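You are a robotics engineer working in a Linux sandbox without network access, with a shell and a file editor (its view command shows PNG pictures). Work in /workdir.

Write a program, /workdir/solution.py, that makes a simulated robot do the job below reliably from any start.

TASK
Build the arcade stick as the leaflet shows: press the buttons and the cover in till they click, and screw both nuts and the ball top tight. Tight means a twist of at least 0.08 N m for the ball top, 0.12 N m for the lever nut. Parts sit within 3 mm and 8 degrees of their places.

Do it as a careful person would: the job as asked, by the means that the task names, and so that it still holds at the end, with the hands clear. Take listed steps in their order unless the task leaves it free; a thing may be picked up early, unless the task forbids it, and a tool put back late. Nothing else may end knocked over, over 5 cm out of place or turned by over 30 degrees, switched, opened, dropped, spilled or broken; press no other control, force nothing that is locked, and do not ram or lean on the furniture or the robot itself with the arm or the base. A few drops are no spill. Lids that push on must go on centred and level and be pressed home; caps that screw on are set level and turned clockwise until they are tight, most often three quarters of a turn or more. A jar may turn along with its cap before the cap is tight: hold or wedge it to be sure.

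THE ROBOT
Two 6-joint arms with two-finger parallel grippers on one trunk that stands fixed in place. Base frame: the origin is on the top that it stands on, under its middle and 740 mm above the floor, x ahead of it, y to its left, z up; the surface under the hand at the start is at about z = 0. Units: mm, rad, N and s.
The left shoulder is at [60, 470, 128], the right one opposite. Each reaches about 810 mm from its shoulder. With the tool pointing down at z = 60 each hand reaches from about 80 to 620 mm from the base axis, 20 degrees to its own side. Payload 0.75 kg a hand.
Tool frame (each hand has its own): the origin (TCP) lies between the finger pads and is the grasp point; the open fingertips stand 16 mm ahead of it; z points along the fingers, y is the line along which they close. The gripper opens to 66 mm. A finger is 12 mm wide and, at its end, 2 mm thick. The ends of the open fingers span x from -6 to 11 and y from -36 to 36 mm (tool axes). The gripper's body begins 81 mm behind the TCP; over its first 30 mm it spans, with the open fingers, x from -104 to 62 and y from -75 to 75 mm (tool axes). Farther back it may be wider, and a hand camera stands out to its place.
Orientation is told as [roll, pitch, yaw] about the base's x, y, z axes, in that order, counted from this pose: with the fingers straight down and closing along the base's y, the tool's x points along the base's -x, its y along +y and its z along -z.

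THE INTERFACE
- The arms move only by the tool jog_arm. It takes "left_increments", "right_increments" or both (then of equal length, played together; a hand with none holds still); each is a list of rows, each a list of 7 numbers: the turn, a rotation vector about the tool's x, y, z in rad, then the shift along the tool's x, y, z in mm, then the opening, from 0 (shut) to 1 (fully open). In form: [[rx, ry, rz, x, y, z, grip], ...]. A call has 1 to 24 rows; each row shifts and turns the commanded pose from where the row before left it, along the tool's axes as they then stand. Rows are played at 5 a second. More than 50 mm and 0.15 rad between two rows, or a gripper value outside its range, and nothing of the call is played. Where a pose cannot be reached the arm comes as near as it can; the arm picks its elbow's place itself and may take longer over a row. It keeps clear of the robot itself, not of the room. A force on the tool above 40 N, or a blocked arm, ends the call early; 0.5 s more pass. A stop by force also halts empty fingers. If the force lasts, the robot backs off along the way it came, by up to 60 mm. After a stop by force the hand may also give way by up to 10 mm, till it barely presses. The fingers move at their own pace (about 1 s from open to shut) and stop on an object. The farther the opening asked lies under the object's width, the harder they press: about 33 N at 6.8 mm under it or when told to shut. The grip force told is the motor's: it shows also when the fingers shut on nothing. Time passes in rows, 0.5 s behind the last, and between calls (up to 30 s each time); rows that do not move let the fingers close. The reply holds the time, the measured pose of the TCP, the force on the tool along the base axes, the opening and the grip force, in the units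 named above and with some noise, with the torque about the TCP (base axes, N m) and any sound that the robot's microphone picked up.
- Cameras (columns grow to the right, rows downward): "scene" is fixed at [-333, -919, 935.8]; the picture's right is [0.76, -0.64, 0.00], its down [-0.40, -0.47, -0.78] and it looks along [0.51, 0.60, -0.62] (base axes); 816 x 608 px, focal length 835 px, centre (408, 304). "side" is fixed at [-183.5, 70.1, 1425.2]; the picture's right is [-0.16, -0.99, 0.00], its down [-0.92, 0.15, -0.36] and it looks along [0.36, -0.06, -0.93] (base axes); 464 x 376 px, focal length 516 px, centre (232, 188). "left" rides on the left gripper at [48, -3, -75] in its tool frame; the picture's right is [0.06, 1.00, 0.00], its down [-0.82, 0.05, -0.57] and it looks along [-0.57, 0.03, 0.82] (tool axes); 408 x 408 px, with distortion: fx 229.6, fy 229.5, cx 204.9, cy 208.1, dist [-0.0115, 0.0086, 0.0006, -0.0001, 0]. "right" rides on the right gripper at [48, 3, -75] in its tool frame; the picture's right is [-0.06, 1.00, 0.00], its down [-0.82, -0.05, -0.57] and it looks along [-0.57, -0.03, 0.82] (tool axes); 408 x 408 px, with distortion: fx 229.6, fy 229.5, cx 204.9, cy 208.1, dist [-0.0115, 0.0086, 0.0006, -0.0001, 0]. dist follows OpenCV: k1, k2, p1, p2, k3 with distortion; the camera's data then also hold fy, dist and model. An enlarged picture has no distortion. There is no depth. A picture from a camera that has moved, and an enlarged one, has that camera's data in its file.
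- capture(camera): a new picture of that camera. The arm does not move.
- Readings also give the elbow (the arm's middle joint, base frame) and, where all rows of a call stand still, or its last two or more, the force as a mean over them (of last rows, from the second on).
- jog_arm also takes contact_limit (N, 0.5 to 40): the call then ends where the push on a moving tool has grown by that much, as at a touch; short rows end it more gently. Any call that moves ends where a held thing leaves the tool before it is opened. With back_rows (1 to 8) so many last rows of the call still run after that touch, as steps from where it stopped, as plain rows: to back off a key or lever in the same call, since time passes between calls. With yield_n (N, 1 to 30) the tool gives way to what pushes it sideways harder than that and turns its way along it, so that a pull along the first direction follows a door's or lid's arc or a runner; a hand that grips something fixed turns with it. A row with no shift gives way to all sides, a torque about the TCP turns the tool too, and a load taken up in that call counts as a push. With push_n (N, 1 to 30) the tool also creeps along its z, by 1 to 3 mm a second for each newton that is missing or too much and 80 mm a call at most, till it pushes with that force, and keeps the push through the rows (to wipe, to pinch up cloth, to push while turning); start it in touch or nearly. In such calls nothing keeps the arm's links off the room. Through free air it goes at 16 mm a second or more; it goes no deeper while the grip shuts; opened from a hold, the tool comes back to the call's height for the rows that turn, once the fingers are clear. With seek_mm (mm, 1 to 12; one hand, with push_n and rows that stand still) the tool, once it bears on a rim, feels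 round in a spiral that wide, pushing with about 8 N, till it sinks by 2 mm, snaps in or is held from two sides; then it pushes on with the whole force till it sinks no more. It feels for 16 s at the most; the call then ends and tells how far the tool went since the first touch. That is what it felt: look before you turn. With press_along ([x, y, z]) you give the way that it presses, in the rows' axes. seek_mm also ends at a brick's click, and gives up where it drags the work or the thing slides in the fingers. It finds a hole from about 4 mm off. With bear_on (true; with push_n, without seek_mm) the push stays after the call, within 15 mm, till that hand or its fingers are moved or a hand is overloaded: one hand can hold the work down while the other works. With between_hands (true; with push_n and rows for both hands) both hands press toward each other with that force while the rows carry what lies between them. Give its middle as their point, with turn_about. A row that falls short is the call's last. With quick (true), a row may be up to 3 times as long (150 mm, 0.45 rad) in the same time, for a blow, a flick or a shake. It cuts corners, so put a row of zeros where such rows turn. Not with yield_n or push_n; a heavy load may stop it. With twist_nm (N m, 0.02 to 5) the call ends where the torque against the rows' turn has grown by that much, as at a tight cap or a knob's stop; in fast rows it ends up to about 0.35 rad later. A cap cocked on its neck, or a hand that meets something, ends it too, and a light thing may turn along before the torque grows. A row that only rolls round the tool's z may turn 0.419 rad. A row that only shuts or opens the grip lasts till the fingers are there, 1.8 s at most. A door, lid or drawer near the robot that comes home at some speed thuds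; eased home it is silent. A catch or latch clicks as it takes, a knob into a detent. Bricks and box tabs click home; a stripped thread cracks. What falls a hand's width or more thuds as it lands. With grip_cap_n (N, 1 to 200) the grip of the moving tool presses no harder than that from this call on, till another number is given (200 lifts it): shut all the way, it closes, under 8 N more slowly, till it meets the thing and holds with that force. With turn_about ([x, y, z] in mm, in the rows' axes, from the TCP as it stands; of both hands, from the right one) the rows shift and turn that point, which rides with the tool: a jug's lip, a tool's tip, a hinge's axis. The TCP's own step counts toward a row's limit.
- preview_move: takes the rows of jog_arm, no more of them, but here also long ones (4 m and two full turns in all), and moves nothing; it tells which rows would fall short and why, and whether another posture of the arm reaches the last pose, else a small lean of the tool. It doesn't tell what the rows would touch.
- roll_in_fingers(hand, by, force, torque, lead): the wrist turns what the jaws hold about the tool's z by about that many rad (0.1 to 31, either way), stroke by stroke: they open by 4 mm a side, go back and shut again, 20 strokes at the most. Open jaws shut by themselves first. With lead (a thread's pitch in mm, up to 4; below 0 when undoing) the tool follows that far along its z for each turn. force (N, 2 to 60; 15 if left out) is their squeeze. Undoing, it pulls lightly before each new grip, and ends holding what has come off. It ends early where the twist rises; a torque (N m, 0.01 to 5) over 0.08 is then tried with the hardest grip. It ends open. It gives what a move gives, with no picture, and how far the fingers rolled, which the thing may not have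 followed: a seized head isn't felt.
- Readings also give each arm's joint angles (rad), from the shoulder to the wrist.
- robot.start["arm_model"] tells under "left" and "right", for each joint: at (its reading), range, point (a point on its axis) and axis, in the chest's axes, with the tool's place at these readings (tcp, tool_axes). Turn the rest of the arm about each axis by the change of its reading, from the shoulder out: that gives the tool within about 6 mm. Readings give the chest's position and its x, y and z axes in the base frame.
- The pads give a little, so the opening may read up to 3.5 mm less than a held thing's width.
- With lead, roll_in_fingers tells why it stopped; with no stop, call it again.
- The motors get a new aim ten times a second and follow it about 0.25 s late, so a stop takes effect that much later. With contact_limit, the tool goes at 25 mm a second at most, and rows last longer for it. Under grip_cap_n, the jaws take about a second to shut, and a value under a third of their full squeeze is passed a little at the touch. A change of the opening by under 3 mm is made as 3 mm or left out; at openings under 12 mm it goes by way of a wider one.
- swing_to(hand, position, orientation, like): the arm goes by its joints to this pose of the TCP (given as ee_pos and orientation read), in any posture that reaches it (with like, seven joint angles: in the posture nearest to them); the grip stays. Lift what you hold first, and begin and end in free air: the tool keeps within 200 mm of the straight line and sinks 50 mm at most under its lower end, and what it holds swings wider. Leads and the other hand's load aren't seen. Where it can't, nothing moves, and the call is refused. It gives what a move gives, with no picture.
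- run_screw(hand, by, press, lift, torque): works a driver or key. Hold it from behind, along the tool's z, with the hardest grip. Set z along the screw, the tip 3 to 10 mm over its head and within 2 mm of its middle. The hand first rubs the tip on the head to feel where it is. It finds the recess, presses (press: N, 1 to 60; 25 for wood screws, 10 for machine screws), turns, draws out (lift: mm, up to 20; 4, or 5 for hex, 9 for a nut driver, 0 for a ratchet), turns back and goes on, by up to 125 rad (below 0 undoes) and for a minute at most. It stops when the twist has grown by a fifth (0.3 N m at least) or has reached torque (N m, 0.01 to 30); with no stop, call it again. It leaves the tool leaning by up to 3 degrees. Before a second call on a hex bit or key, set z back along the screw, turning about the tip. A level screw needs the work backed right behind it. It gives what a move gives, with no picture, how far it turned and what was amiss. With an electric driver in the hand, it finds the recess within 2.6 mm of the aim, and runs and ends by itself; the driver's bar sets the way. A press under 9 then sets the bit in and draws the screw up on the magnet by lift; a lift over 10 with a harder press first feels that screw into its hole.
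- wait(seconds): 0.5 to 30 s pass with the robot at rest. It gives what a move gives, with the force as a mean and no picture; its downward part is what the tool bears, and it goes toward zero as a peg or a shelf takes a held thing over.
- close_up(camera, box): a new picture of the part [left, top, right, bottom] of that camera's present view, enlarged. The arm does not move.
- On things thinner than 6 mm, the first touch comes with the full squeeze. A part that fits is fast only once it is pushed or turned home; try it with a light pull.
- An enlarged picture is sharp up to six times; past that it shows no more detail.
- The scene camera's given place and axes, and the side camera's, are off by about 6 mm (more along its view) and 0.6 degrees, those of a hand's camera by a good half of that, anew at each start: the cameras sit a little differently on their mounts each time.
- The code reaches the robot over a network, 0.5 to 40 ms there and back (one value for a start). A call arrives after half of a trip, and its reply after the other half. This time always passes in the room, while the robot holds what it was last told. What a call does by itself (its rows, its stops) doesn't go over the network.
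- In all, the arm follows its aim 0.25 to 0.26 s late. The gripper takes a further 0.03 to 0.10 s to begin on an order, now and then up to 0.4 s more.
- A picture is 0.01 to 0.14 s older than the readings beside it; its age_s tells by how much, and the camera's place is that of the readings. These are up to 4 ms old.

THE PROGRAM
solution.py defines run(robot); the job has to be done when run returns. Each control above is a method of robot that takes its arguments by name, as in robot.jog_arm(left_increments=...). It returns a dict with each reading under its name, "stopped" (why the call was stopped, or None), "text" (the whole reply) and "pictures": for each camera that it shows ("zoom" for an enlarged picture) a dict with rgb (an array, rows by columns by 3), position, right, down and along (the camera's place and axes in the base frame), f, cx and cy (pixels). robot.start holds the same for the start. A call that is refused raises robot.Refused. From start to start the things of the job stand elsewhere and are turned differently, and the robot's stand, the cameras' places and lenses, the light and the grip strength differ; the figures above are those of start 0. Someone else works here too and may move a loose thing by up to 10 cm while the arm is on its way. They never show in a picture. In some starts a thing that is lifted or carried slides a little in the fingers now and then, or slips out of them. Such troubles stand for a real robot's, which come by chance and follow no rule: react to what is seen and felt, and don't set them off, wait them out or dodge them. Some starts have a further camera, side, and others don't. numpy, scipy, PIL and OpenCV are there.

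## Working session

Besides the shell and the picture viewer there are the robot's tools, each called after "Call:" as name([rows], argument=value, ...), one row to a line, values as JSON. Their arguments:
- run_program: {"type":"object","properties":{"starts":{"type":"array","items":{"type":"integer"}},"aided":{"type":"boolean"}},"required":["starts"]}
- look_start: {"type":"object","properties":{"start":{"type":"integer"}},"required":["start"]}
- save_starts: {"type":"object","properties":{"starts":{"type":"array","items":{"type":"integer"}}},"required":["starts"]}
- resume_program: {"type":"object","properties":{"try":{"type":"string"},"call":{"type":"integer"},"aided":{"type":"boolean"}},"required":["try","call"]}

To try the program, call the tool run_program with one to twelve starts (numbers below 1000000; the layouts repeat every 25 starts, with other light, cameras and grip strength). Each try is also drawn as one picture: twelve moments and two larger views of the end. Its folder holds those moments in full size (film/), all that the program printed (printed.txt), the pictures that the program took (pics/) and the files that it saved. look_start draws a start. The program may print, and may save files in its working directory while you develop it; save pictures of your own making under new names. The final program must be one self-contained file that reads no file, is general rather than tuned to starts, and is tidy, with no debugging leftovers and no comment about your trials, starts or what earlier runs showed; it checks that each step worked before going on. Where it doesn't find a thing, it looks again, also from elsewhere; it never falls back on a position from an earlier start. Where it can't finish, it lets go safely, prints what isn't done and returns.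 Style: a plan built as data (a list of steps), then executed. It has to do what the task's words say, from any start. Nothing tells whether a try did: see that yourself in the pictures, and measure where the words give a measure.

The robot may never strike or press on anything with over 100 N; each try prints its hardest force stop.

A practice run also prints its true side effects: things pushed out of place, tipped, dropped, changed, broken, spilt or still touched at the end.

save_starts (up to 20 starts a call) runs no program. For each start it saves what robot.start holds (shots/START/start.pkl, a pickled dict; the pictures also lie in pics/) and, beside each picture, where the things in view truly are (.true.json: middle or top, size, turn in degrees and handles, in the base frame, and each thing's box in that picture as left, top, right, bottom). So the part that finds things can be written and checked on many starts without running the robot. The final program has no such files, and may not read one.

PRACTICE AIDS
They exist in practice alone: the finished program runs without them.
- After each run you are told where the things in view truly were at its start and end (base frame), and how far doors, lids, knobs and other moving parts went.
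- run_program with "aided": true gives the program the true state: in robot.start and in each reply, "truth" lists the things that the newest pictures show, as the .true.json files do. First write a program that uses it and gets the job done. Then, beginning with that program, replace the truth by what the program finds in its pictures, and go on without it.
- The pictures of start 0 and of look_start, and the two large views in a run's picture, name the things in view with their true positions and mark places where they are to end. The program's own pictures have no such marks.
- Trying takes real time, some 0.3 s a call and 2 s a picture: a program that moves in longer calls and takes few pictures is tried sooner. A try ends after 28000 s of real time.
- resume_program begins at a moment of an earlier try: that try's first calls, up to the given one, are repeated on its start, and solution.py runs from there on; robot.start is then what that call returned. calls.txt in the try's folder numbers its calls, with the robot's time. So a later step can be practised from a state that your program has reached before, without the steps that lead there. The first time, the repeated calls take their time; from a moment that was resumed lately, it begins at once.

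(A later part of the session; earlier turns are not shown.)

```bash
cd /workdir && cat src/d_hand.py
```

```text
# ---------------------------------------------------------------- arms

LIVE_JOINTS = [0, 1, 3, 4, 5, 6]
JOINT_MARGINS = np.array([0.06, 0.06, 0.25, 0.06, 0.06, 0.06])
JOINT_STIFFNESS = 1000 * np.array([43, 265, 227, 10, 37, 10])
ELBOW_ROOM = 500.0
SHORT_MOVE = 0.012
ROLL_STEP = 0.41
FULL_OPENING = 66.0
TIP = 16.0
FOCAL, PICTURE_SIZE = 230.0, 408
FINGER = np.array([[13.3, 13.54, -10], [8.4, 1.52, TIP], [8.4, 0, TIP], [-1.5, -0.11, 15.8], [-12.7, 3.0, -15]])
FINGER_SHADOW = np.array([[20.4, 40, -42], [13.4, 13.6, -10], [8.4, 1.6, TIP], [8.4, 0, TIP], [-1.6, -0.1, TIP],
                          [-27.6, 7, -57], [-16.6, 40, -57]])
CAMERA_MOUNTS = {side: pose(turn((0, 0, k * 3.43 * DEG)) @ turn((0, -35.08 * DEG, 0)) @ turn((0, 0, 90 * DEG)), (47.9, k * 2.85, z))
                 for side, k, z in (("left", -1, -75.1), ("right", 1, -73.6))}


def finger(outline, width, side):
    return (outline + (0, width / 2, 0)) * (1, side, 1)


def eased(rows):
    """Shares of a move, row by row, that start and end it gently."""
    speeds = np.convolve(np.ones(max(int(rows + 1), 3)), (1, 2, 1))
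    return np.cumsum(speeds) / speeds.sum()


def roll(angle, opening):
    """Rows that roll the tool clockwise."""
    count = max(1, int(np.ceil(abs(angle) / ROLL_STEP - 0.01)))
    return [[0, 0, float(angle) / count, 0, 0, 0, opening / FULL_OPENING]] * count


def box_skin(low, high, step):
    grid = np.stack(np.meshgrid(*[np.linspace(a, b, int((b - a) / step) + 2) for a, b in zip(low, high)]), -1).reshape(-1, 3)
    return grid[((grid == low) | (grid == high)).any(1)]


GRIPPER_BODY = np.vstack([box_skin(low, high, 22) for low, high in (
    ((-34, -76, -102), (28, 76, -73)), ((20, -22, -97), (62, 22, -73)),
    ((-112, -27, -137), (-34, 27, -95)), ((-40, -30, -220), (30, 30, -137)))])


def gripper_skin(width):
    """Points on the gripper, in the tool's frame, with the room that each is to keep."""
    rows = []
    for z in (16, 12, 8, 3, -3, -10, -20, -32, -45, -58, -72):
        back, front = np.interp(z, (-50, -15, 16), (-26, -12.7, -1.5)), np.interp(z, (-50, -10, 16), (27, 13.3, 8.4))
        inner, outer = 0.1 * (TIP - z), np.interp(z, (-45, -10, 16), (29, 13.5, 1.5))
        rows += [(x, k * (width / 2 + y), z, 0.04 * (TIP - z)) for k in (-1, 1) for y in (inner, outer)
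                 for x in np.linspace(back, front, 5)]
    return np.vstack([rows, np.c_[GRIPPER_BODY, np.full(len(GRIPPER_BODY), 7.0)]])


class Chain:
    """The kinematics of an arm as its motors read it."""

    def __init__(self, model, chest):
        self.at = np.array(model["at"])[LIVE_JOINTS]
        self.limits = np.array(model["range"])[LIVE_JOINTS]
        self.points = carry(chest, model["point"])[LIVE_JOINTS]
        self.axes = unit(np.array(model["axis"])[LIVE_JOINTS] @ chest[:3, :3].T)
        self.tool = chest @ from_axes(model["tool_axes"], model["tcp"])
        self.shoulder = self.points[1]

    def frames(self, joints):
        """The tool's pose, and a point on the axis of each joint with that axis."""
        rotation, origin = np.eye(3), np.zeros(3)
        points, axes = [], []
        for point, axis, angle in zip(self.points, self.axes, joints - self.at):
            points.append(rotation @ point + origin)
            axes.append(rotation @ axis)
            rotation = rotation @ turn(axis * angle)
            origin = points[-1] - rotation @ point
        return pose(rotation, origin) @ self.tool, np.array(points), np.array(axes)

    def forward(self, joints):
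        return self.frames(joints)[0]

    def jacobian(self, joints):
        tool, points, axes = self.frames(joints)
        return tool, np.vstack([np.cross(axes, tool[:3, 3] - points).T, axes.T])

    def bearing(self, position):
        return np.arctan2(*(position - self.shoulder)[1::-1])

    def solve(self, goal, seed=None):
        """The joint angles for a pose, or None where the arm does not reach it."""
        if seed is None:
            seed = self.at.copy()
            seed[0] += self.axes[0, 2] * wrap(self.bearing(goal[:3, 3]) - self.bearing(self.tool[:3, 3]))
            tool, _, axes = self.frames(seed)
            seed[5] = wrap(seed[5] + axes[5, 2] * wrap(yaw_of(goal) - yaw_of(tool)))
        joints = np.array(seed, float)
        scale = np.array([1, 1, 1, 200, 200, 200.0])
        for _ in range(30):
            tool, slope = self.jacobian(joints)
            miss = scale * np.r_[goal[:3, 3] - tool[:3, 3], turn_of(goal[:3, :3] @ tool[:3, :3].T)]
            if length(miss) < 0.003:
                return joints
            slope = slope * scale[:, None]
            step = np.linalg.solve(slope.T @ slope + np.eye(6), slope.T @ miss)
            joints += step * min(1, 0.4 / np.abs(step).max())
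        return None

    def load(self, joints):
        """How heavily the arm's weight bears on the shoulder."""
        _, points, axes = self.frames(joints)
        outward = np.cross(axes[1], UP)
        return (0.75 * (points[2] - points[1]) + 1.35 * (points[4] - points[1])) @ outward / 300


class Hand:
    """An arm with its gripper and camera.  Poses are true ones, as far as the calibration tells."""

    ERROR_SPREAD = np.r_[np.array([1, 1, 1.5, 3, 3, 3]) * DEG, 2, 2, 2, 0.3 * DEG, 0.3 * DEG, 0.01 * DEG,
                         4, 4, 4, np.full(3, 0.4 * DEG), 0.1 * DEG]

    def __init__(self, robot, side):
        start = robot.start
        self.robot, self.side, self.sign = robot, side, 1 if side == "left" else -1
        self.chain = Chain(start["arm_model"][side], from_axes(start["chest axes"], start["chest position"]))
        self.snaps = 0
        self.read(start)
        self.told_mount = CAMERA_MOUNTS[side]
        self.errors = np.zeros(len(self.ERROR_SPREAD))
        self.command, self.anchored = self.chain.forward(self.joints), False
        self.grip = 1.0
        self.way = np.zeros(6, int)
        self.learnt = np.zeros((5, 6))
        self.held = None

    # what the readings mean

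    def read(self, reply):
        self.reply = reply
        told = pose(Rotation.from_euler("xyz", self.reading("orientation")).as_matrix() @ DOWN, self.reading("ee_pos"))
        rough = np.array(self.reading("joint angles"))[LIVE_JOINTS]
        fine = self.chain.solve(told, rough)
        self.joints = rough if fine is None else fine
        self.width = self.reading("width")
        self.snaps += any(line.startswith("heard") and "snap" in line for line in reply.get("text", "").splitlines())
        return reply

    def reading(self, name):
        return self.reply[f"{self.side}_{name}"]

    def holds(self, form):
        return -4.5 < self.width - form.grip_width < 1.5 and self.grip == 0

    def bears(self):
        """Whether the tool bears down on something."""
        return self.reading("force")[2] > 10

    def bias(self, joints):
        return self.errors[:6] + np.eye(6)[1] * self.errors[18] * self.chain.load(joints)

    @property
    def base(self):
        foot = shift(*self.chain.shoulder)
        return foot @ twist(self.errors[6:12]) @ inverse(foot)

    @property
    def mount(self):
        return self.told_mount @ twist(self.errors[12:18])

    def pose_at(self, joints):
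        return self.base @ self.chain.forward(joints + self.bias(joints))

    @property
    def pose(self):
        return self.pose_at(self.joints)

    def joints_for(self, goal, seed=None):
        true = self.chain.solve(inverse(self.base) @ goal, None if seed is None else seed + self.errors[:6])
        return None if true is None else true - self.bias(true)

    def allows(self, joints):
        """Whether a posture keeps off the joints' stops and the elbow off the room beside the bench."""
        low, high = self.chain.limits.T
        return bool((joints > low + JOINT_MARGINS).all() and (joints < high - 0.06).all()
                    and abs(self.chain.frames(joints)[1][2, 1]) < ELBOW_ROOM)

    def reach(self, goal, seed=None):
        joints = self.joints_for(goal, seed)
        return joints if joints is not None and self.allows(joints) else None

    def reach_near(self, goal):
        """A posture for a pose that may give way toward the middle of the arm's range."""
        outward = (goal[:3, 3] - self.chain.shoulder) * (1, 1, 0)
        way = unit(outward) * np.sign(400 - length(outward))
        for distance in range(0, 200, 15):
            joints = self.reach(shift(*way * distance) @ goal)
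            if joints is not None:
                return joints
        return None

    def skin(self, postures, width, load=None):
        """Points on the arm, its gripper and its load in these postures, with the room that each is to keep."""
        on_tool = gripper_skin(width)
        if load is not None:
            points = carry(load.pose, load.kind.form.skin)
            on_tool = np.vstack([on_tool, np.c_[points, np.zeros(len(points))]])
        rows = []
        for joints in postures:
            tool, points, _ = self.chain.frames(joints + self.bias(joints))
            forearm = np.linspace(points[4], points[2], 8)
            rows += [np.c_[carry(self.base @ tool, on_tool[:, :3]), on_tool[:, 3]], np.c_[forearm, np.full(8, 45.0)]]
        rows = np.vstack(rows)
        return rows[:, :3], rows[:, 3]

    # seeing

    def look_at(self, place, radius):
        """An enlarged picture of what lies within a radius of a place."""
        point = carry(inverse(self.pose @ self.mount), place)
        half = int(np.clip(radius * FOCAL * length(point) / point[2] ** 2, 34, PICTURE_SIZE / 2))
        left, top = np.clip(FOCAL * point[:2] / point[2] + PICTURE_SIZE / 2 - half, 0, PICTURE_SIZE - 2 * half).astype(int).tolist()
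        return self.look([left, top, left + 2 * half, top + 2 * half])

    def look(self, box=None):
        if box is None:
            return self.view_of(self.robot.capture(camera=self.side)["pictures"][self.side])
        return self.view_of(self.robot.close_up(camera=self.side, box=box)["pictures"]["zoom"])

    def view_of(self, picture):
        view = View(picture)
        joints = self.chain.solve(view.told @ inverse(self.told_mount), self.joints)
        view.joints = self.joints = self.joints if joints is None else joints
        view.pose = self.pose @ self.mount
        margin = (1.0 if self.errors.any() else 7.0) * view.focal[0] / 100
        for side in (-1, 1):
            view.cover(carry(inverse(self.mount), finger(FINGER_SHADOW, self.width, side)), margin)
        view.free[:2] = view.free[-2:] = view.free[:, :2] = view.free[:, -2:] = 0
        return view

    def find_fingers(self, view):
        """Fits the outline of the open fingers, which tells how the camera sits on the gripper."""
        rows = []
        for side in (-1, 1):
            corners = finger(FINGER, self.width, side)[::side]
            rows += [stroke(a, b, 0.7) for a, b in zip(corners, corners[1:])]
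        rows = with_contrast(np.vstack(rows), LIGHTER)
        bare = copy(view)
        bare.free = np.ones_like(view.free)
        prior, sigma = inverse(self.told_mount), (4, 4, 4, 0.5 * DEG, 0.5 * DEG, 0.5 * DEG)
        fits = [fit_edges(bare, lambda seen: rows[bare.shows(carry(seen, rows[:, :3]))], prior, sigma,
                          (12, 8, 5, 3, 2, 1.5), prior @ shift(x, y, 0)) for x in (-5, 0, 5) for y in (-5, 0, 5)]
        return max(fits, key=lambda fit: fit.matched)

    # moving

    def lag(self, joints, way):
        """How far each joint stays from its command; way is +-2 after a long move, +-1 after a short one, else 0."""
        load = self.chain.load(joints)
        sag = np.array([0, 5 + 8 * load, 5, 0, 1.5, 0])
        friction = np.array([2.7, 7.5 + 4.8 * abs(load), 9, 3.5, 4.5, 4.3])
        learnt = np.where(way, self.learnt[way, range(6)], self.learnt[[-2, 2]].mean(0))
        return (sag - np.sign(way) * friction) / 1000 + learnt

    def anchor(self):
        """Gives the arm a command that is known, without moving it; only in free air."""
        self.way = np.zeros(6, int)
        command = self.chain.forward(self.joints - self.lag(self.joints, self.way))
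        self.read(self.robot.swing_to(hand=self.side, position=command[:3, 3].tolist(), like=self.reading("joint angles"),
                                      orientation=Rotation.from_matrix(command[:3, :3] @ DOWN).as_euler("xyz").tolist()))
        self.command, self.anchored = command, True

    def jog(self, rows, **options):
        """Plays rows; tells whether a rise of the twist ended them."""
        stopped = self.read(self.robot.jog_arm(**{self.side + "_increments": rows}, **options))["stopped"]
        for row in rows:
            self.command, self.grip = self.command @ pose(turn(row[:3]), row[3:6]), float(row[6])
        if stopped:
            self.command, self.anchored = self.chain.forward(self.joints), False
            if "torque grew" not in stopped:
                raise Trouble(f"the {self.side} hand {stopped}")
        return bool(stopped)

    def send(self, commands):
        """Plays commanded joint angles, a row each."""
        poses = [self.command]
        for joints in commands:
            start = poses[-1]
            step = twist_of(inverse(start) @ self.chain.forward(joints))
            count = int(max(length(step[:3]) / 48, length(step[3:]) / 0.145)) + 1
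            poses += [start @ twist(step * k / count) for k in range(1, count + 1)]
        rows = [[*np.roll(twist_of(inverse(a) @ b), 3).tolist(), self.grip] for a, b in zip(poses, poses[1:])]
        for first in range(0, len(rows), 24):
            self.jog(rows[first:first + 24])

    def follow(self, path):
        """Leads the joints through a path of readings, making up for their sag and friction."""
        path = np.array([self.joints] + list(path))
        commands, size = [], 1 + (np.ptp(path, axis=0) > SHORT_MOVE)
        for k, joints in enumerate(path):
            change = path[min(k + 2, len(path) - 1)] - path[max(k - 2, 0)]
            self.way = np.where(np.abs(change) > 0.0007, np.where(change > 0, size, -size), self.way if k else 0)
            commands.append(joints - self.lag(joints, self.way))
        self.send(commands)

    def route(self, goal, start=None, pace=35.0):
        """Joint angles on the way to goal joint angles, along an arc round the shoulder."""
        start = self.joints if start is None else start
        ends = np.array([self.chain.forward(joints)[:3, 3] for joints in (start, goal)])
        bearings = np.unwrap([self.chain.bearing(end) for end in ends])
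        radii = length((ends - self.chain.shoulder)[:, :2])
        size = max(length(ends[1] - ends[0]) / pace, np.abs(goal - start).max() / 0.11)
        path = []
        for t in eased(size)[:-1]:
            seed = start + t * (goal - start)
            bearing, radius, z = (a + t * (b - a) for a, b in (bearings, radii, ends[:, 2]))
            x, y = self.chain.shoulder[:2] + radius * np.array([np.cos(bearing), np.sin(bearing)])
            joints = self.chain.solve(pose(self.chain.forward(seed)[:3, :3], (x, y, z)), seed)
            path.append(seed if joints is None else joints)
        return path + [goal]

    def line(self, goal, pace, start=None):
        """Joint angles on the straight way to a pose."""
        path = [self.joints if start is None else start]
        here = self.pose_at(path[0])
        step = twist_of(inverse(here) @ goal)
        for t in eased(max(length(step[:3]) / pace, length(step[3:]) / 0.1)):
            path.append(self.joints_for(here @ twist(step * t), path[-1]))
            if path[-1] is None:
                raise Trouble(f"the {self.side} hand cannot reach there")
        return path[1:]

    def go(self, path):
        """Follows a path through free air, and corrects the lag of the joints by how far they miss its end."""
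        start = self.joints
        self.follow(path)
        if not self.bears():
            self.learnt[self.way, range(6)] += 0.3 * np.clip(self.joints - path[-1], -0.008, 0.008)
            note("lag", self.side, self.way, 1000 * (self.joints - path[-1]), 1000 * (path[-1] - start), 1000 * self.learnt[self.way, range(6)])

    def rise(self, height, pace=14.0):
        self.follow(self.line(raised(self.pose, height), pace))

    def miss(self, goal):
        return self.pose[:3, 3] - goal[:3, 3]

    def settle(self, goal, tolerance, pace=12.0, weights=(1, 1, 0.4)):
        """Goes straight to a pose and makes up for what the joints' friction leaves."""
        for _ in range(4):
            self.go(self.line(goal, pace))
            if length(self.miss(goal) * weights) < tolerance or self.bears():
                break

    def push(self, start, end):
        """Bears straight down on what the tool touches, with a force that grows from start to end."""
        joints = self.joints
        per_newton = -self.chain.jacobian(joints)[1][2] / JOINT_STIFFNESS
        self.way = np.where(per_newton > 0, 2, -2) * (np.abs(per_newton) > 1e-4)
        hold = joints - self.lag(joints, self.way)
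        self.send([hold + force * per_newton for force in np.linspace(start, end, 4)])

    def strokes(self, stroke, place):
        """Takes hold at a place and turns clockwise, in as many strokes as go into a call.

        Gives the angle turned, or None where the twist rose.
        """
        opening = self.grip * FULL_OPENING
        nudge = np.clip(0.6 * carry(inverse(self.pose), place), -2, 2)
        forth = roll(0, 0) + roll(stroke, 0)
        again = roll(0, opening) + roll(-stroke, opening) + forth
        count = (23 - len(forth)) // len(again)
        if self.jog([[0, 0, 0, *nudge.tolist(), self.grip]] + forth + again * count, twist_nm=0.08):
            self.relax()
            return None
        return (count + 1) * stroke

    def wind_back(self, wrist, opening):
        """Lets go, and rolls back to an angle of the wrist."""
        self.jog(roll(0, opening) + roll(self.joints[5] - wrist, opening))

    def tighten(self, goal):
        """Takes hold and turns on in small steps; tells whether the twist reached a goal."""
        self.set_opening(0)
        step = 0.04
        for _ in range(24):
            self.jog(roll(step / 2, 0) * 2)
            lacking = goal - self.reading("wrist_torque")[2]
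            note("twist", goal - lacking, self.width, self.pose[:3, 3], self.reading("force"))
            if lacking < 0:
                return True
            step = np.clip(0.4 * lacking, 0.02, 0.1)
        return False

    def relax(self):
        """Takes the make-up for friction out of the command, so that the arm does not creep on."""
        self.way = np.zeros(6, int)
        self.send([self.joints - self.lag(self.joints, self.way)])

    def set_opening(self, width, **options):
        self.grip = float(np.clip(width / FULL_OPENING, 0, 1))
        self.jog([[0, 0, 0, 0, 0, 0, self.grip]], **options)


def calibrate(hands, fingers, sightings, case):
    """Finds the arms' errors and the case's pose that best explain the sightings of both."""
    def root(fit, shift_floor, turn_floor, scale):
        floor = np.diag(np.repeat([shift_floor, turn_floor], 3) ** 2)
        spread_ = np.linalg.inv(fit.weight + np.diag([1e-3] * 3 + [10] * 3)) * scale ** 2 + floor
        return np.linalg.cholesky(np.linalg.inv(spread_)).T

    finger_roots = [root(fingers[hand], 0.1, 0.1 * DEG, 1.0) for hand in hands]
    case_roots = [root(fit, 0.35, 0.1 * DEG, 1.5) for _, _, fit in sightings]
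    size = len(Hand.ERROR_SPREAD)

    def apply(values):
        for k, hand in enumerate(hands):
            hand.errors = values[3 + k * size:3 + (k + 1) * size] * Hand.ERROR_SPREAD
        return case @ level(10 * values[0], 10 * values[1], 0, 3 * DEG * values[2])

    def misses(values):
        placed = apply(values)
        rows = [values[:3] / 5, values[3:]]
        rows += [scale @ twist_of(inverse(fingers[hand].seen) @ inverse(hand.mount))
                 for hand, scale in zip(hands, finger_roots)]
        for (hand, joints, fit), scale in zip(sightings, case_roots):
            miss = scale @ twist_of(inverse(hand.pose_at(joints) @ hand.mount @ fit.seen) @ placed)
            rows.append(miss / (1 + miss @ miss / 100) ** 0.25)
        return np.concatenate(rows)

    first = np.concatenate([np.zeros(3)] + [hand.errors / Hand.ERROR_SPREAD for hand in hands])
    return apply(least_squares(misses, first, method="lm", xtol=1e-4, ftol=1e-4).x)
```

```bash
cd /workdir && cat src/f_bench.py src/g_skills.py
```

```text
# ---------------------------------------------------------------- getting about

WIDE_SEARCH, CLOSE_SEARCH = (8, 6, 6, 4, 4, 3, 2, 1.5, 1.2), (8, 6, 6, 4, 4, 3, 2.4, 2, 2)
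# Looks of the left hand, mirrored for the right: aim (x, y), yaw and pitch in degrees, distance.
CALIBRATION_LOOKS = [((0, 30), 0, 0, 290), ((-10, -20), 45, 0, 220), ((20, 80), 0, 0, 170),
                     ((-20, 40), -50, 28, 310), ((0, 50), -95, 32, 320), ((10, 50), -130, 20, 260),
                     ((-10, -10), -140, 0, 230), ((20, -30), -70, 0, 190), ((-20, 60), -90, -8, 200)]
SURVEY_LOOKS = [((300, 70), -90, 0, 390), ((80, 270), -170, 20, 390), ((300, 240), -90, 0, 390),
                ((550, 340), 0, 8, 390), ((330, 410), 90, 0, 390)]
SURVEY_BOXES = [None, [0, 0, 208, 208], [200, 0, 408, 208]]


def sight_pose(target, yaw, pitch, distance, angle=10 * DEG):
    """The tool's pose that shows a target at a distance, this far off the fingers' direction."""
    sight = np.array([48 - distance * np.sin(angle), 0, distance * np.cos(angle) - 75])
    return tool_pose(target, yaw, pitch) @ shift(*-sight)


def square(place, reach):
    return np.r_[np.maximum(place[:2] - reach, BENCH_AREA[:2]), np.minimum(place[:2] + reach, BENCH_AREA[2:])]


class Rig:
    """Both hands in the room: calibration, free moves and the survey."""

    def __init__(self, robot):
        self.hands = [Hand(robot, side) for side in ("left", "right")]
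        self.busy = self.hands[0]
        self.room = Room()

    def other(self, hand):
        return self.hands[hand is self.hands[0]]

    def gap(self, hand, postures, width, load=None, apart_from=None):
        return clearance(self.room.obstacles(apart_from), *hand.skin(postures, width, load))

    def ways(self, hand, goal):
        """Paths to a posture, the plainest first."""
        def over(joints, height):
            here = hand.pose_at(joints)
            return joints if here[2, 3] >= height else hand.reach(raised(here, height - here[2, 3]), joints)

        ends = hand.joints, goal
        yield [goal]
        for height in (120, 150, 190):
            yield [over(joints, height) for joints in ends] + [goal]
        for x, y, height in ((330, 330, 170), (300, 230, 200), (380, 400, 230)):
            hubs = [hand.reach(pose(hand.pose_at(joints)[:3, :3], (x, hand.sign * y, height)), joints) for joints in ends]
            yield [over(ends[0], 120)] + hubs + [over(goal, 120), goal]

    def travel(self, hand, goal):
        """Moves a hand to a posture, round whatever stands in the way."""
        if goal is None:
            raise Trouble(f"the {hand.side} hand cannot reach there")
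        if not hand.anchored:
            hand.anchor()
        enough = min(15.0, self.gap(hand, [hand.joints, goal], hand.width, hand.held) - 1)
        best = (-np.inf, None)
        for stops in self.ways(hand, goal):
            path = [hand.joints]
            for stop in stops:
                if stop is not None and np.abs(stop - path[-1]).max() > 1e-4:
                    path += hand.route(stop, path[-1])
            halves = [(a + b) / 2 for a, b in zip(path, path[1:])]
            best = max(best, (self.gap(hand, path + halves, hand.width, hand.held), path), key=lambda entry: entry[0])
            if best[0] >= enough:
                break
        if best[0] < min(enough, 0.0):
            raise Trouble(f"the {hand.side} hand finds no free way")
        hand.go(best[1][1:] or [goal])
        if length(hand.miss(hand.pose_at(goal))) > 20:
            hand.anchored = False
            raise Trouble(f"the {hand.side} hand did not get where it was sent")

    def park(self, hand):
        aside = tool_pose((330, hand.sign * 400, 240), 0)
        if length(hand.miss(aside)) > 30:
            self.travel(hand, hand.reach(aside))

    def take_turn(self, hand):
        self.park(self.other(hand))
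        self.busy = hand

    def sight_case(self, view, reach, turns):
        trials = search_case(view, inverse(view.pose) @ self.room.case, reach, np.arange(-turns, turns + 1, 2.5) * DEG)
        fits = [fit_case(view, trial, (30, 30, 30, 0.1, 0.1, 0.1), WIDE_SEARCH, self.room.fitted) for trial in trials[:3]]
        best = max(fits, key=lambda fit: fit.matched)
        return best if best.share > 0.6 and best.matched > 150 else None

    def search_for_case(self, hand):
        """Finds the case anew from high above."""
        self.take_turn(hand)
        for yaw in (0, -45, 45):
            aim = self.room.case[:3, 3] + (0, hand.sign * 30, 0)
            self.travel(hand, hand.reach_near(sight_pose(aim, hand.sign * yaw * DEG, 0, 290)))
            view = hand.look()
            fit = self.sight_case(view, 120, 35)
            if fit:
                self.room.place_case(view.pose @ fit.seen)
                return
        raise Trouble("the case is not to be found")

    def calibrate(self):
        room, sightings = self.room, []
        fingers = {hand: hand.find_fingers(hand.look()) for hand in self.hands}
        for hand in self.hands:
            self.take_turn(hand)
            for (x, y), yaw, pitch, distance in CALIBRATION_LOOKS:
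                aim = room.case[:3, 3] + (x, hand.sign * y, 0)
                self.travel(hand, hand.reach_near(sight_pose(aim, hand.sign * yaw * DEG, pitch * DEG, distance)))
                view = hand.look()
                known = sum(seen_by is hand for seen_by, _, _ in sightings)
                fit = self.sight_case(view, *((30, 5) if known else (110, 20)))
                if fit:
                    sightings.append((hand, view.joints, fit))
                    if len(sightings) == 1:
                        room.place_case(view.pose @ fit.seen)
                    if known in (0, 3):
                        room.case = calibrate(self.hands, fingers, sightings, room.case)
            if sum(seen_by is hand for seen_by, _, _ in sightings) < 4:
                raise Trouble(f"the {hand.side} camera does not find the case")
        room.case = calibrate(self.hands, fingers, sightings, room.case)

    def survey(self, aside=0):
        """Maps the bench; the looks are turned aside by so many degrees."""
        views = []
        for hand in self.hands[::-1]:
            self.take_turn(hand)
            hand.grip = 1.0
            for (x, y), yaw, pitch, distance in SURVEY_LOOKS:
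                aim = np.array([x, hand.sign * y, 0])
                self.travel(hand, hand.reach_near(sight_pose(aim, hand.sign * (yaw + aside) * DEG, pitch * DEG, distance)))
                views += [hand.look(box) for box in SURVEY_BOXES]
        if self.room.leaflet is None:
            self.room.map_furniture(views)
        for view in views:
            self.room.add(view, detect(view, KINDS, square(view.pose[:3, 3], 400)))


# ---------------------------------------------------------------- picking parts up and putting them down

PAD_MIDDLE = 3.4
STANDOFF = 70.0
AHEAD_BOX = [84, 10, 324, 250]
PITCHES = np.array([0, 12, -12, 22, -22, 32, -30, 40]) * DEG
PITCH_COST = 1 / (4 * DEG)


@dataclass
class Grasp:
    hand: Hand
    thing: Thing
    on_part: np.ndarray
    opening: float
    cost: float


def shortfall(gap):
    return np.inf if gap < 0.5 else 12 / gap + max(0.0, 6 - gap)


def cheapest(entries):
    return min(entries, key=lambda entry: entry[0], default=(np.inf, None))


def loose_sigma(form, lean):
    return 4, 4, 4, lean, lean, 3 * DEG if form.symmetry else 1e-4


class Handler(Rig):
    """Finds loose parts, takes them, and sets them down."""

    def __init__(self, robot):
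        super().__init__(robot)
        self.failed = []    # poses of the tool in which it got no hold

    def grasp(self, hand, thing, on_part, pitch):
        """What speaks against taking a part in this way where it stands."""
        tool, width = thing.pose @ on_part, thing.kind.form.grip_width
        joints = hand.reach(tool)
        before = None if joints is None else hand.reach(tool @ shift(0, 0, -STANDOFF), joints)
        if before is None or abs(joints[5]) > 2.7:
            return Grasp(hand, thing, on_part, width, np.inf)
        postures = [joints + t * (before - joints) for t in (0, 0.15, 0.3, 0.6, 1)]
        cost, opening = shortfall(self.gap(hand, postures, width + 12, apart_from=thing)), width + 12
        if cost > 3:
            cost, opening = min((cost, opening), (3 + shortfall(self.gap(hand, postures, width + 7, apart_from=thing)), width + 7))
        cost += 8 * sum(length((tool - other)[:3, 3]) < 12 and abs(tool[:3, 1] @ other[:3, 1]) > 0.9 for other in self.failed)
        return Grasp(hand, thing, on_part, opening, cost + abs(pitch) * PITCH_COST + 0.4 * abs(joints[5]))

    def grasps(self, hand, thing, pitch):
        """The few best ways for a hand to take a part with its fingers leaning by a pitch."""
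        if length((thing.place - hand.chain.shoulder)[:2]) > 620 + 200 * np.sin(abs(pitch)):
            return []
        form = thing.kind.form
        found = [self.grasp(hand, thing, form.grasp(yaw, pitch), pitch) for yaw in form.grip_yaws]
        return sorted((grasp for grasp in found if grasp.cost < np.inf), key=lambda grasp: grasp.cost)[:2]

    def placing(self, hand, form, in_hand, seat, turns, heights, roll=0.0):
        """The best turn of a part on a seat, as a cost and the part's pose.

        in_hand is the part's pose in the tool's frame; the fingers have to be free at the two heights
        over the seat, and on the way through a clockwise roll.
        """
        found = []
        inward = unit((self.room.case[:3, 3] - seat[:3, 3]) * (1, 1, 0))
        for yaw in turns:
            placed = seat @ level(0, 0, 0, yaw)
            tools = [raised(placed, height) @ inverse(in_hand) for height in heights]
            tools += [raised(placed @ level(0, 0, 0, -t * roll), heights[0]) @ inverse(in_hand)
                      for t in np.linspace(0, 1, int(roll / 0.4) + 1)[1:]]
            postures = [hand.reach(tools[0])]
            while postures[-1] is not None and len(postures) < len(tools):
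                postures.append(hand.reach(tools[len(postures)], postures[-1]))
            if postures[-1] is not None and max(abs(joints[5]) for joints in postures) < 2.85:
                cost = shortfall(self.gap(hand, postures, form.grip_width + 6) + 2)
                cost += 1.5 * (1 - tools[0][:3, 0] @ inward) + 0.2 * (abs(postures[0][5]) + abs(postures[0][5] - hand.joints[5]))
                found.append((cost, placed))
        return cheapest(found)

    def measure(self, view, thing):
        """The pose in which a loose part stands."""
        form, prior = thing.kind.form, inverse(view.pose) @ thing.pose
        fit = search_form(view, form, prior, loose_sigma(form, 0.4 * DEG), 3)
        note("  raw", twist_of(inverse(prior) @ fit.seen)[:3], fit.matched, fit.tried)
        seen = view.pose @ weigh(form, fit.seen, prior, (5, 5, 1.2))
        return level(*seen[:3, 3], yaw_of(seen))

    def sight_again(self, view, thing):
        """Renews the map round a part from a close look; gives the part where it still stands there."""
        room, area = self.room, square(thing.place, 60 + thing.kind.form.radius)
        room.trays = [tray.fitted([view]) for tray in room.trays]
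        room.loose.remove(thing)
        room.add(view, detect(view, [thing.kind], area, 0.5) + detect(view, [kind for kind in KINDS if kind is not thing.kind], area))
        for found in room.loose:
            if found.kind is thing.kind and length(found.place - thing.place) < 14:
                period = thing.kind.form.symmetry
                found.pose = level(*found.place, yaw_of(thing.pose) + (period and wrap(yaw_of(found.pose) - yaw_of(thing.pose), period)))
                return found
        return None

    def look_round(self, place, kind):
        """Looks at the surroundings of a place from several sides, till one more part of a kind shows."""
        known = len(self.room.parts(kind))
        hand = min(self.hands, key=lambda hand: length(place - hand.chain.shoulder))
        self.take_turn(hand)
        hand.grip = 1.0
        for side in (0, 90, -90):
            yaw = hand.chain.bearing(place) + side * DEG
            self.travel(hand, hand.reach_near(sight_pose(place, yaw, 0, 320, 16 * DEG)))
            view = hand.look_at(place, 135)
            self.room.add(view, detect(view, KINDS, square(place, 170)))
            if len(self.room.parts(kind)) > known:
                return

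    def pick(self, grasp):
        hand, form = grasp.hand, grasp.thing.kind.form
        self.take_turn(hand)
        hand.grip = 1.0
        self.travel(hand, hand.reach(grasp.thing.pose @ grasp.on_part @ shift(0, 0, -STANDOFF)))
        view = hand.look(AHEAD_BOX)
        thing = self.sight_again(view, grasp.thing)
        if thing is None:
            self.look_round(grasp.thing.place, grasp.thing.kind)
            raise Trouble(f"the {grasp.thing.kind.name} is no longer where it was")
        if self.grasp(hand, thing, grasp.on_part, 0).cost > grasp.cost + 6:
            raise Trouble(f"something is in the way of the {thing.kind.name}")
        thing.pose = self.measure(view, thing)
        note("found", thing.place, grasp.thing.place, thing.score)
        hand.grip = grasp.opening / FULL_OPENING
        hand.go(hand.line(thing.pose @ grasp.on_part @ shift(0, 0, -26), 14))
        view = hand.look(AHEAD_BOX)
        thing.pose = self.measure(view, thing)
        if likeness(view, form, inverse(view.pose) @ thing.pose, 0.2) < 0.4:
            self.room.loose.remove(thing)
            self.look_round(thing.place, thing.kind)
            raise Trouble(f"the {thing.kind.name} has moved")
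        tool = thing.pose @ grasp.on_part
        self.failed.append(tool)
        hand.settle(tool, 1.4, 7.0, (1, 1, 0.8))
        if length(hand.miss(tool)) > 3.5:
            raise Trouble(f"the fingers do not get round the {thing.kind.name}")
        hand.set_opening(0, grip_cap_n=200)
        note("width", hand.width, hand.miss(tool), hand.reading("force"))
        hand.held = Thing(thing.kind, inverse(hand.pose) @ thing.pose)
        self.room.loose.remove(thing)
        self.feel(hand, (0.8, 3.0, 0.8))
        self.failed.pop()
        hand.rise(45)

    def feel(self, hand, doubt):
        """Measures how the part sits in the fingers; doubt is how far it may have shifted, along the tool's axes."""
        held = hand.held
        form = held.kind.form
        if not hand.holds(form):
            raise Trouble(f"the {held.kind.name} is not between the fingers")
        view = hand.look(AHEAD_BOX)
        prior = inverse(hand.mount) @ held.pose
        fit = search_form(view, form, prior, loose_sigma(form, 0.1 * DEG), 5)
        pads = inverse(hand.mount) @ shift(PAD_MIDDLE, 0, TIP - form.grip_depth)
        swung = [pads @ twist((0, 0, 0, 0, angle * DEG, 0)) @ inverse(pads) @ prior for angle in (0, 8, -8, 17, -17)]
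        tipped = max((search_form(view, form, start, loose_sigma(form, 4 * DEG), 5) for start in swung), key=lambda fit: fit.share)
        change = twist_of(inverse(prior) @ tipped.seen)
        note("  tipped ", change[:3], change[3:] / DEG, tipped.matched, tipped.tried)
        if tipped.share > 1.15 * fit.share:
            fit = tipped
        change = twist_of(inverse(held.pose) @ hand.mount @ fit.seen)
        note("  in hand", held.pose[:3, :3] @ change[:3], change[3:] / DEG, fit.matched, fit.tried, "w", hand.width)
        slid = abs(np.cross(unit(prior[:3, 3]), fit.seen[:3, 3])[0])
        held.pose = hand.mount @ weigh(form, fit.seen, prior, np.add(doubt, (slid, 0, 1.5 * slid)), inverse(hand.mount))
        note("held", held.place)

    def let_go(self, hand, rise):
        hand.set_opening(hand.held.kind.form.grip_width + 7)
        hand.held = None
        hand.go(hand.line(hand.pose @ shift(0, 0, -rise), 9))

    def free_spots(self, radius, near):
        """Flat, empty places on the bench, those nearest to a place first."""
        circle = np.vstack([spots(2 * radius * k / 4, 0) for k in range(1, 5)] + [ring(2 * radius, 0).rim(0, 6)[:, :3]])
        grid = np.array([(x, y, 0.0) for x in range(100, 520, 20) for y in range(-400, 401, 20)])
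        for spot in grid[np.argsort(length(grid - near))]:
            spot = spot + UP * self.room.floor(spot)
            if clearance(self.room.obstacles(), circle + spot + UP * 1.0, 0.0) > 2:
                yield level(*spot)

    def put_down(self, hand, taker):
        """Sets the held part down where the taker can take it with its fingers straight down."""
        held = hand.held
        form = held.kind.form
        near = np.array([330.0, 60 * (hand.sign + taker.sign) + 100 * (hand is taker) * hand.sign, 0])
        for spot in islice(self.free_spots(form.radius + 22, near), 40):
            cost, placed = self.placing(hand, form, held.pose, spot, np.arange(0, 360, 30) * DEG, (0, 40))
            if cost < 10 and any(grasp.cost < 6 for grasp in self.grasps(taker, Thing(held.kind, placed), 0)):
                break
        else:
            raise Trouble(f"there is no room to set the {held.kind.name} down")
        self.travel(hand, hand.reach(raised(placed, 40) @ inverse(held.pose)))
        self.feel(hand, (0.5, 0.5, 0.5))
        hand.follow(hand.line(raised(placed, -2) @ inverse(held.pose), 7))
        place = (hand.pose @ held.pose)[:3, 3]
        self.room.loose.append(Thing(held.kind, level(*place[:2], placed[2, 3], yaw_of(placed))))
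        self.let_go(hand, 45)
```

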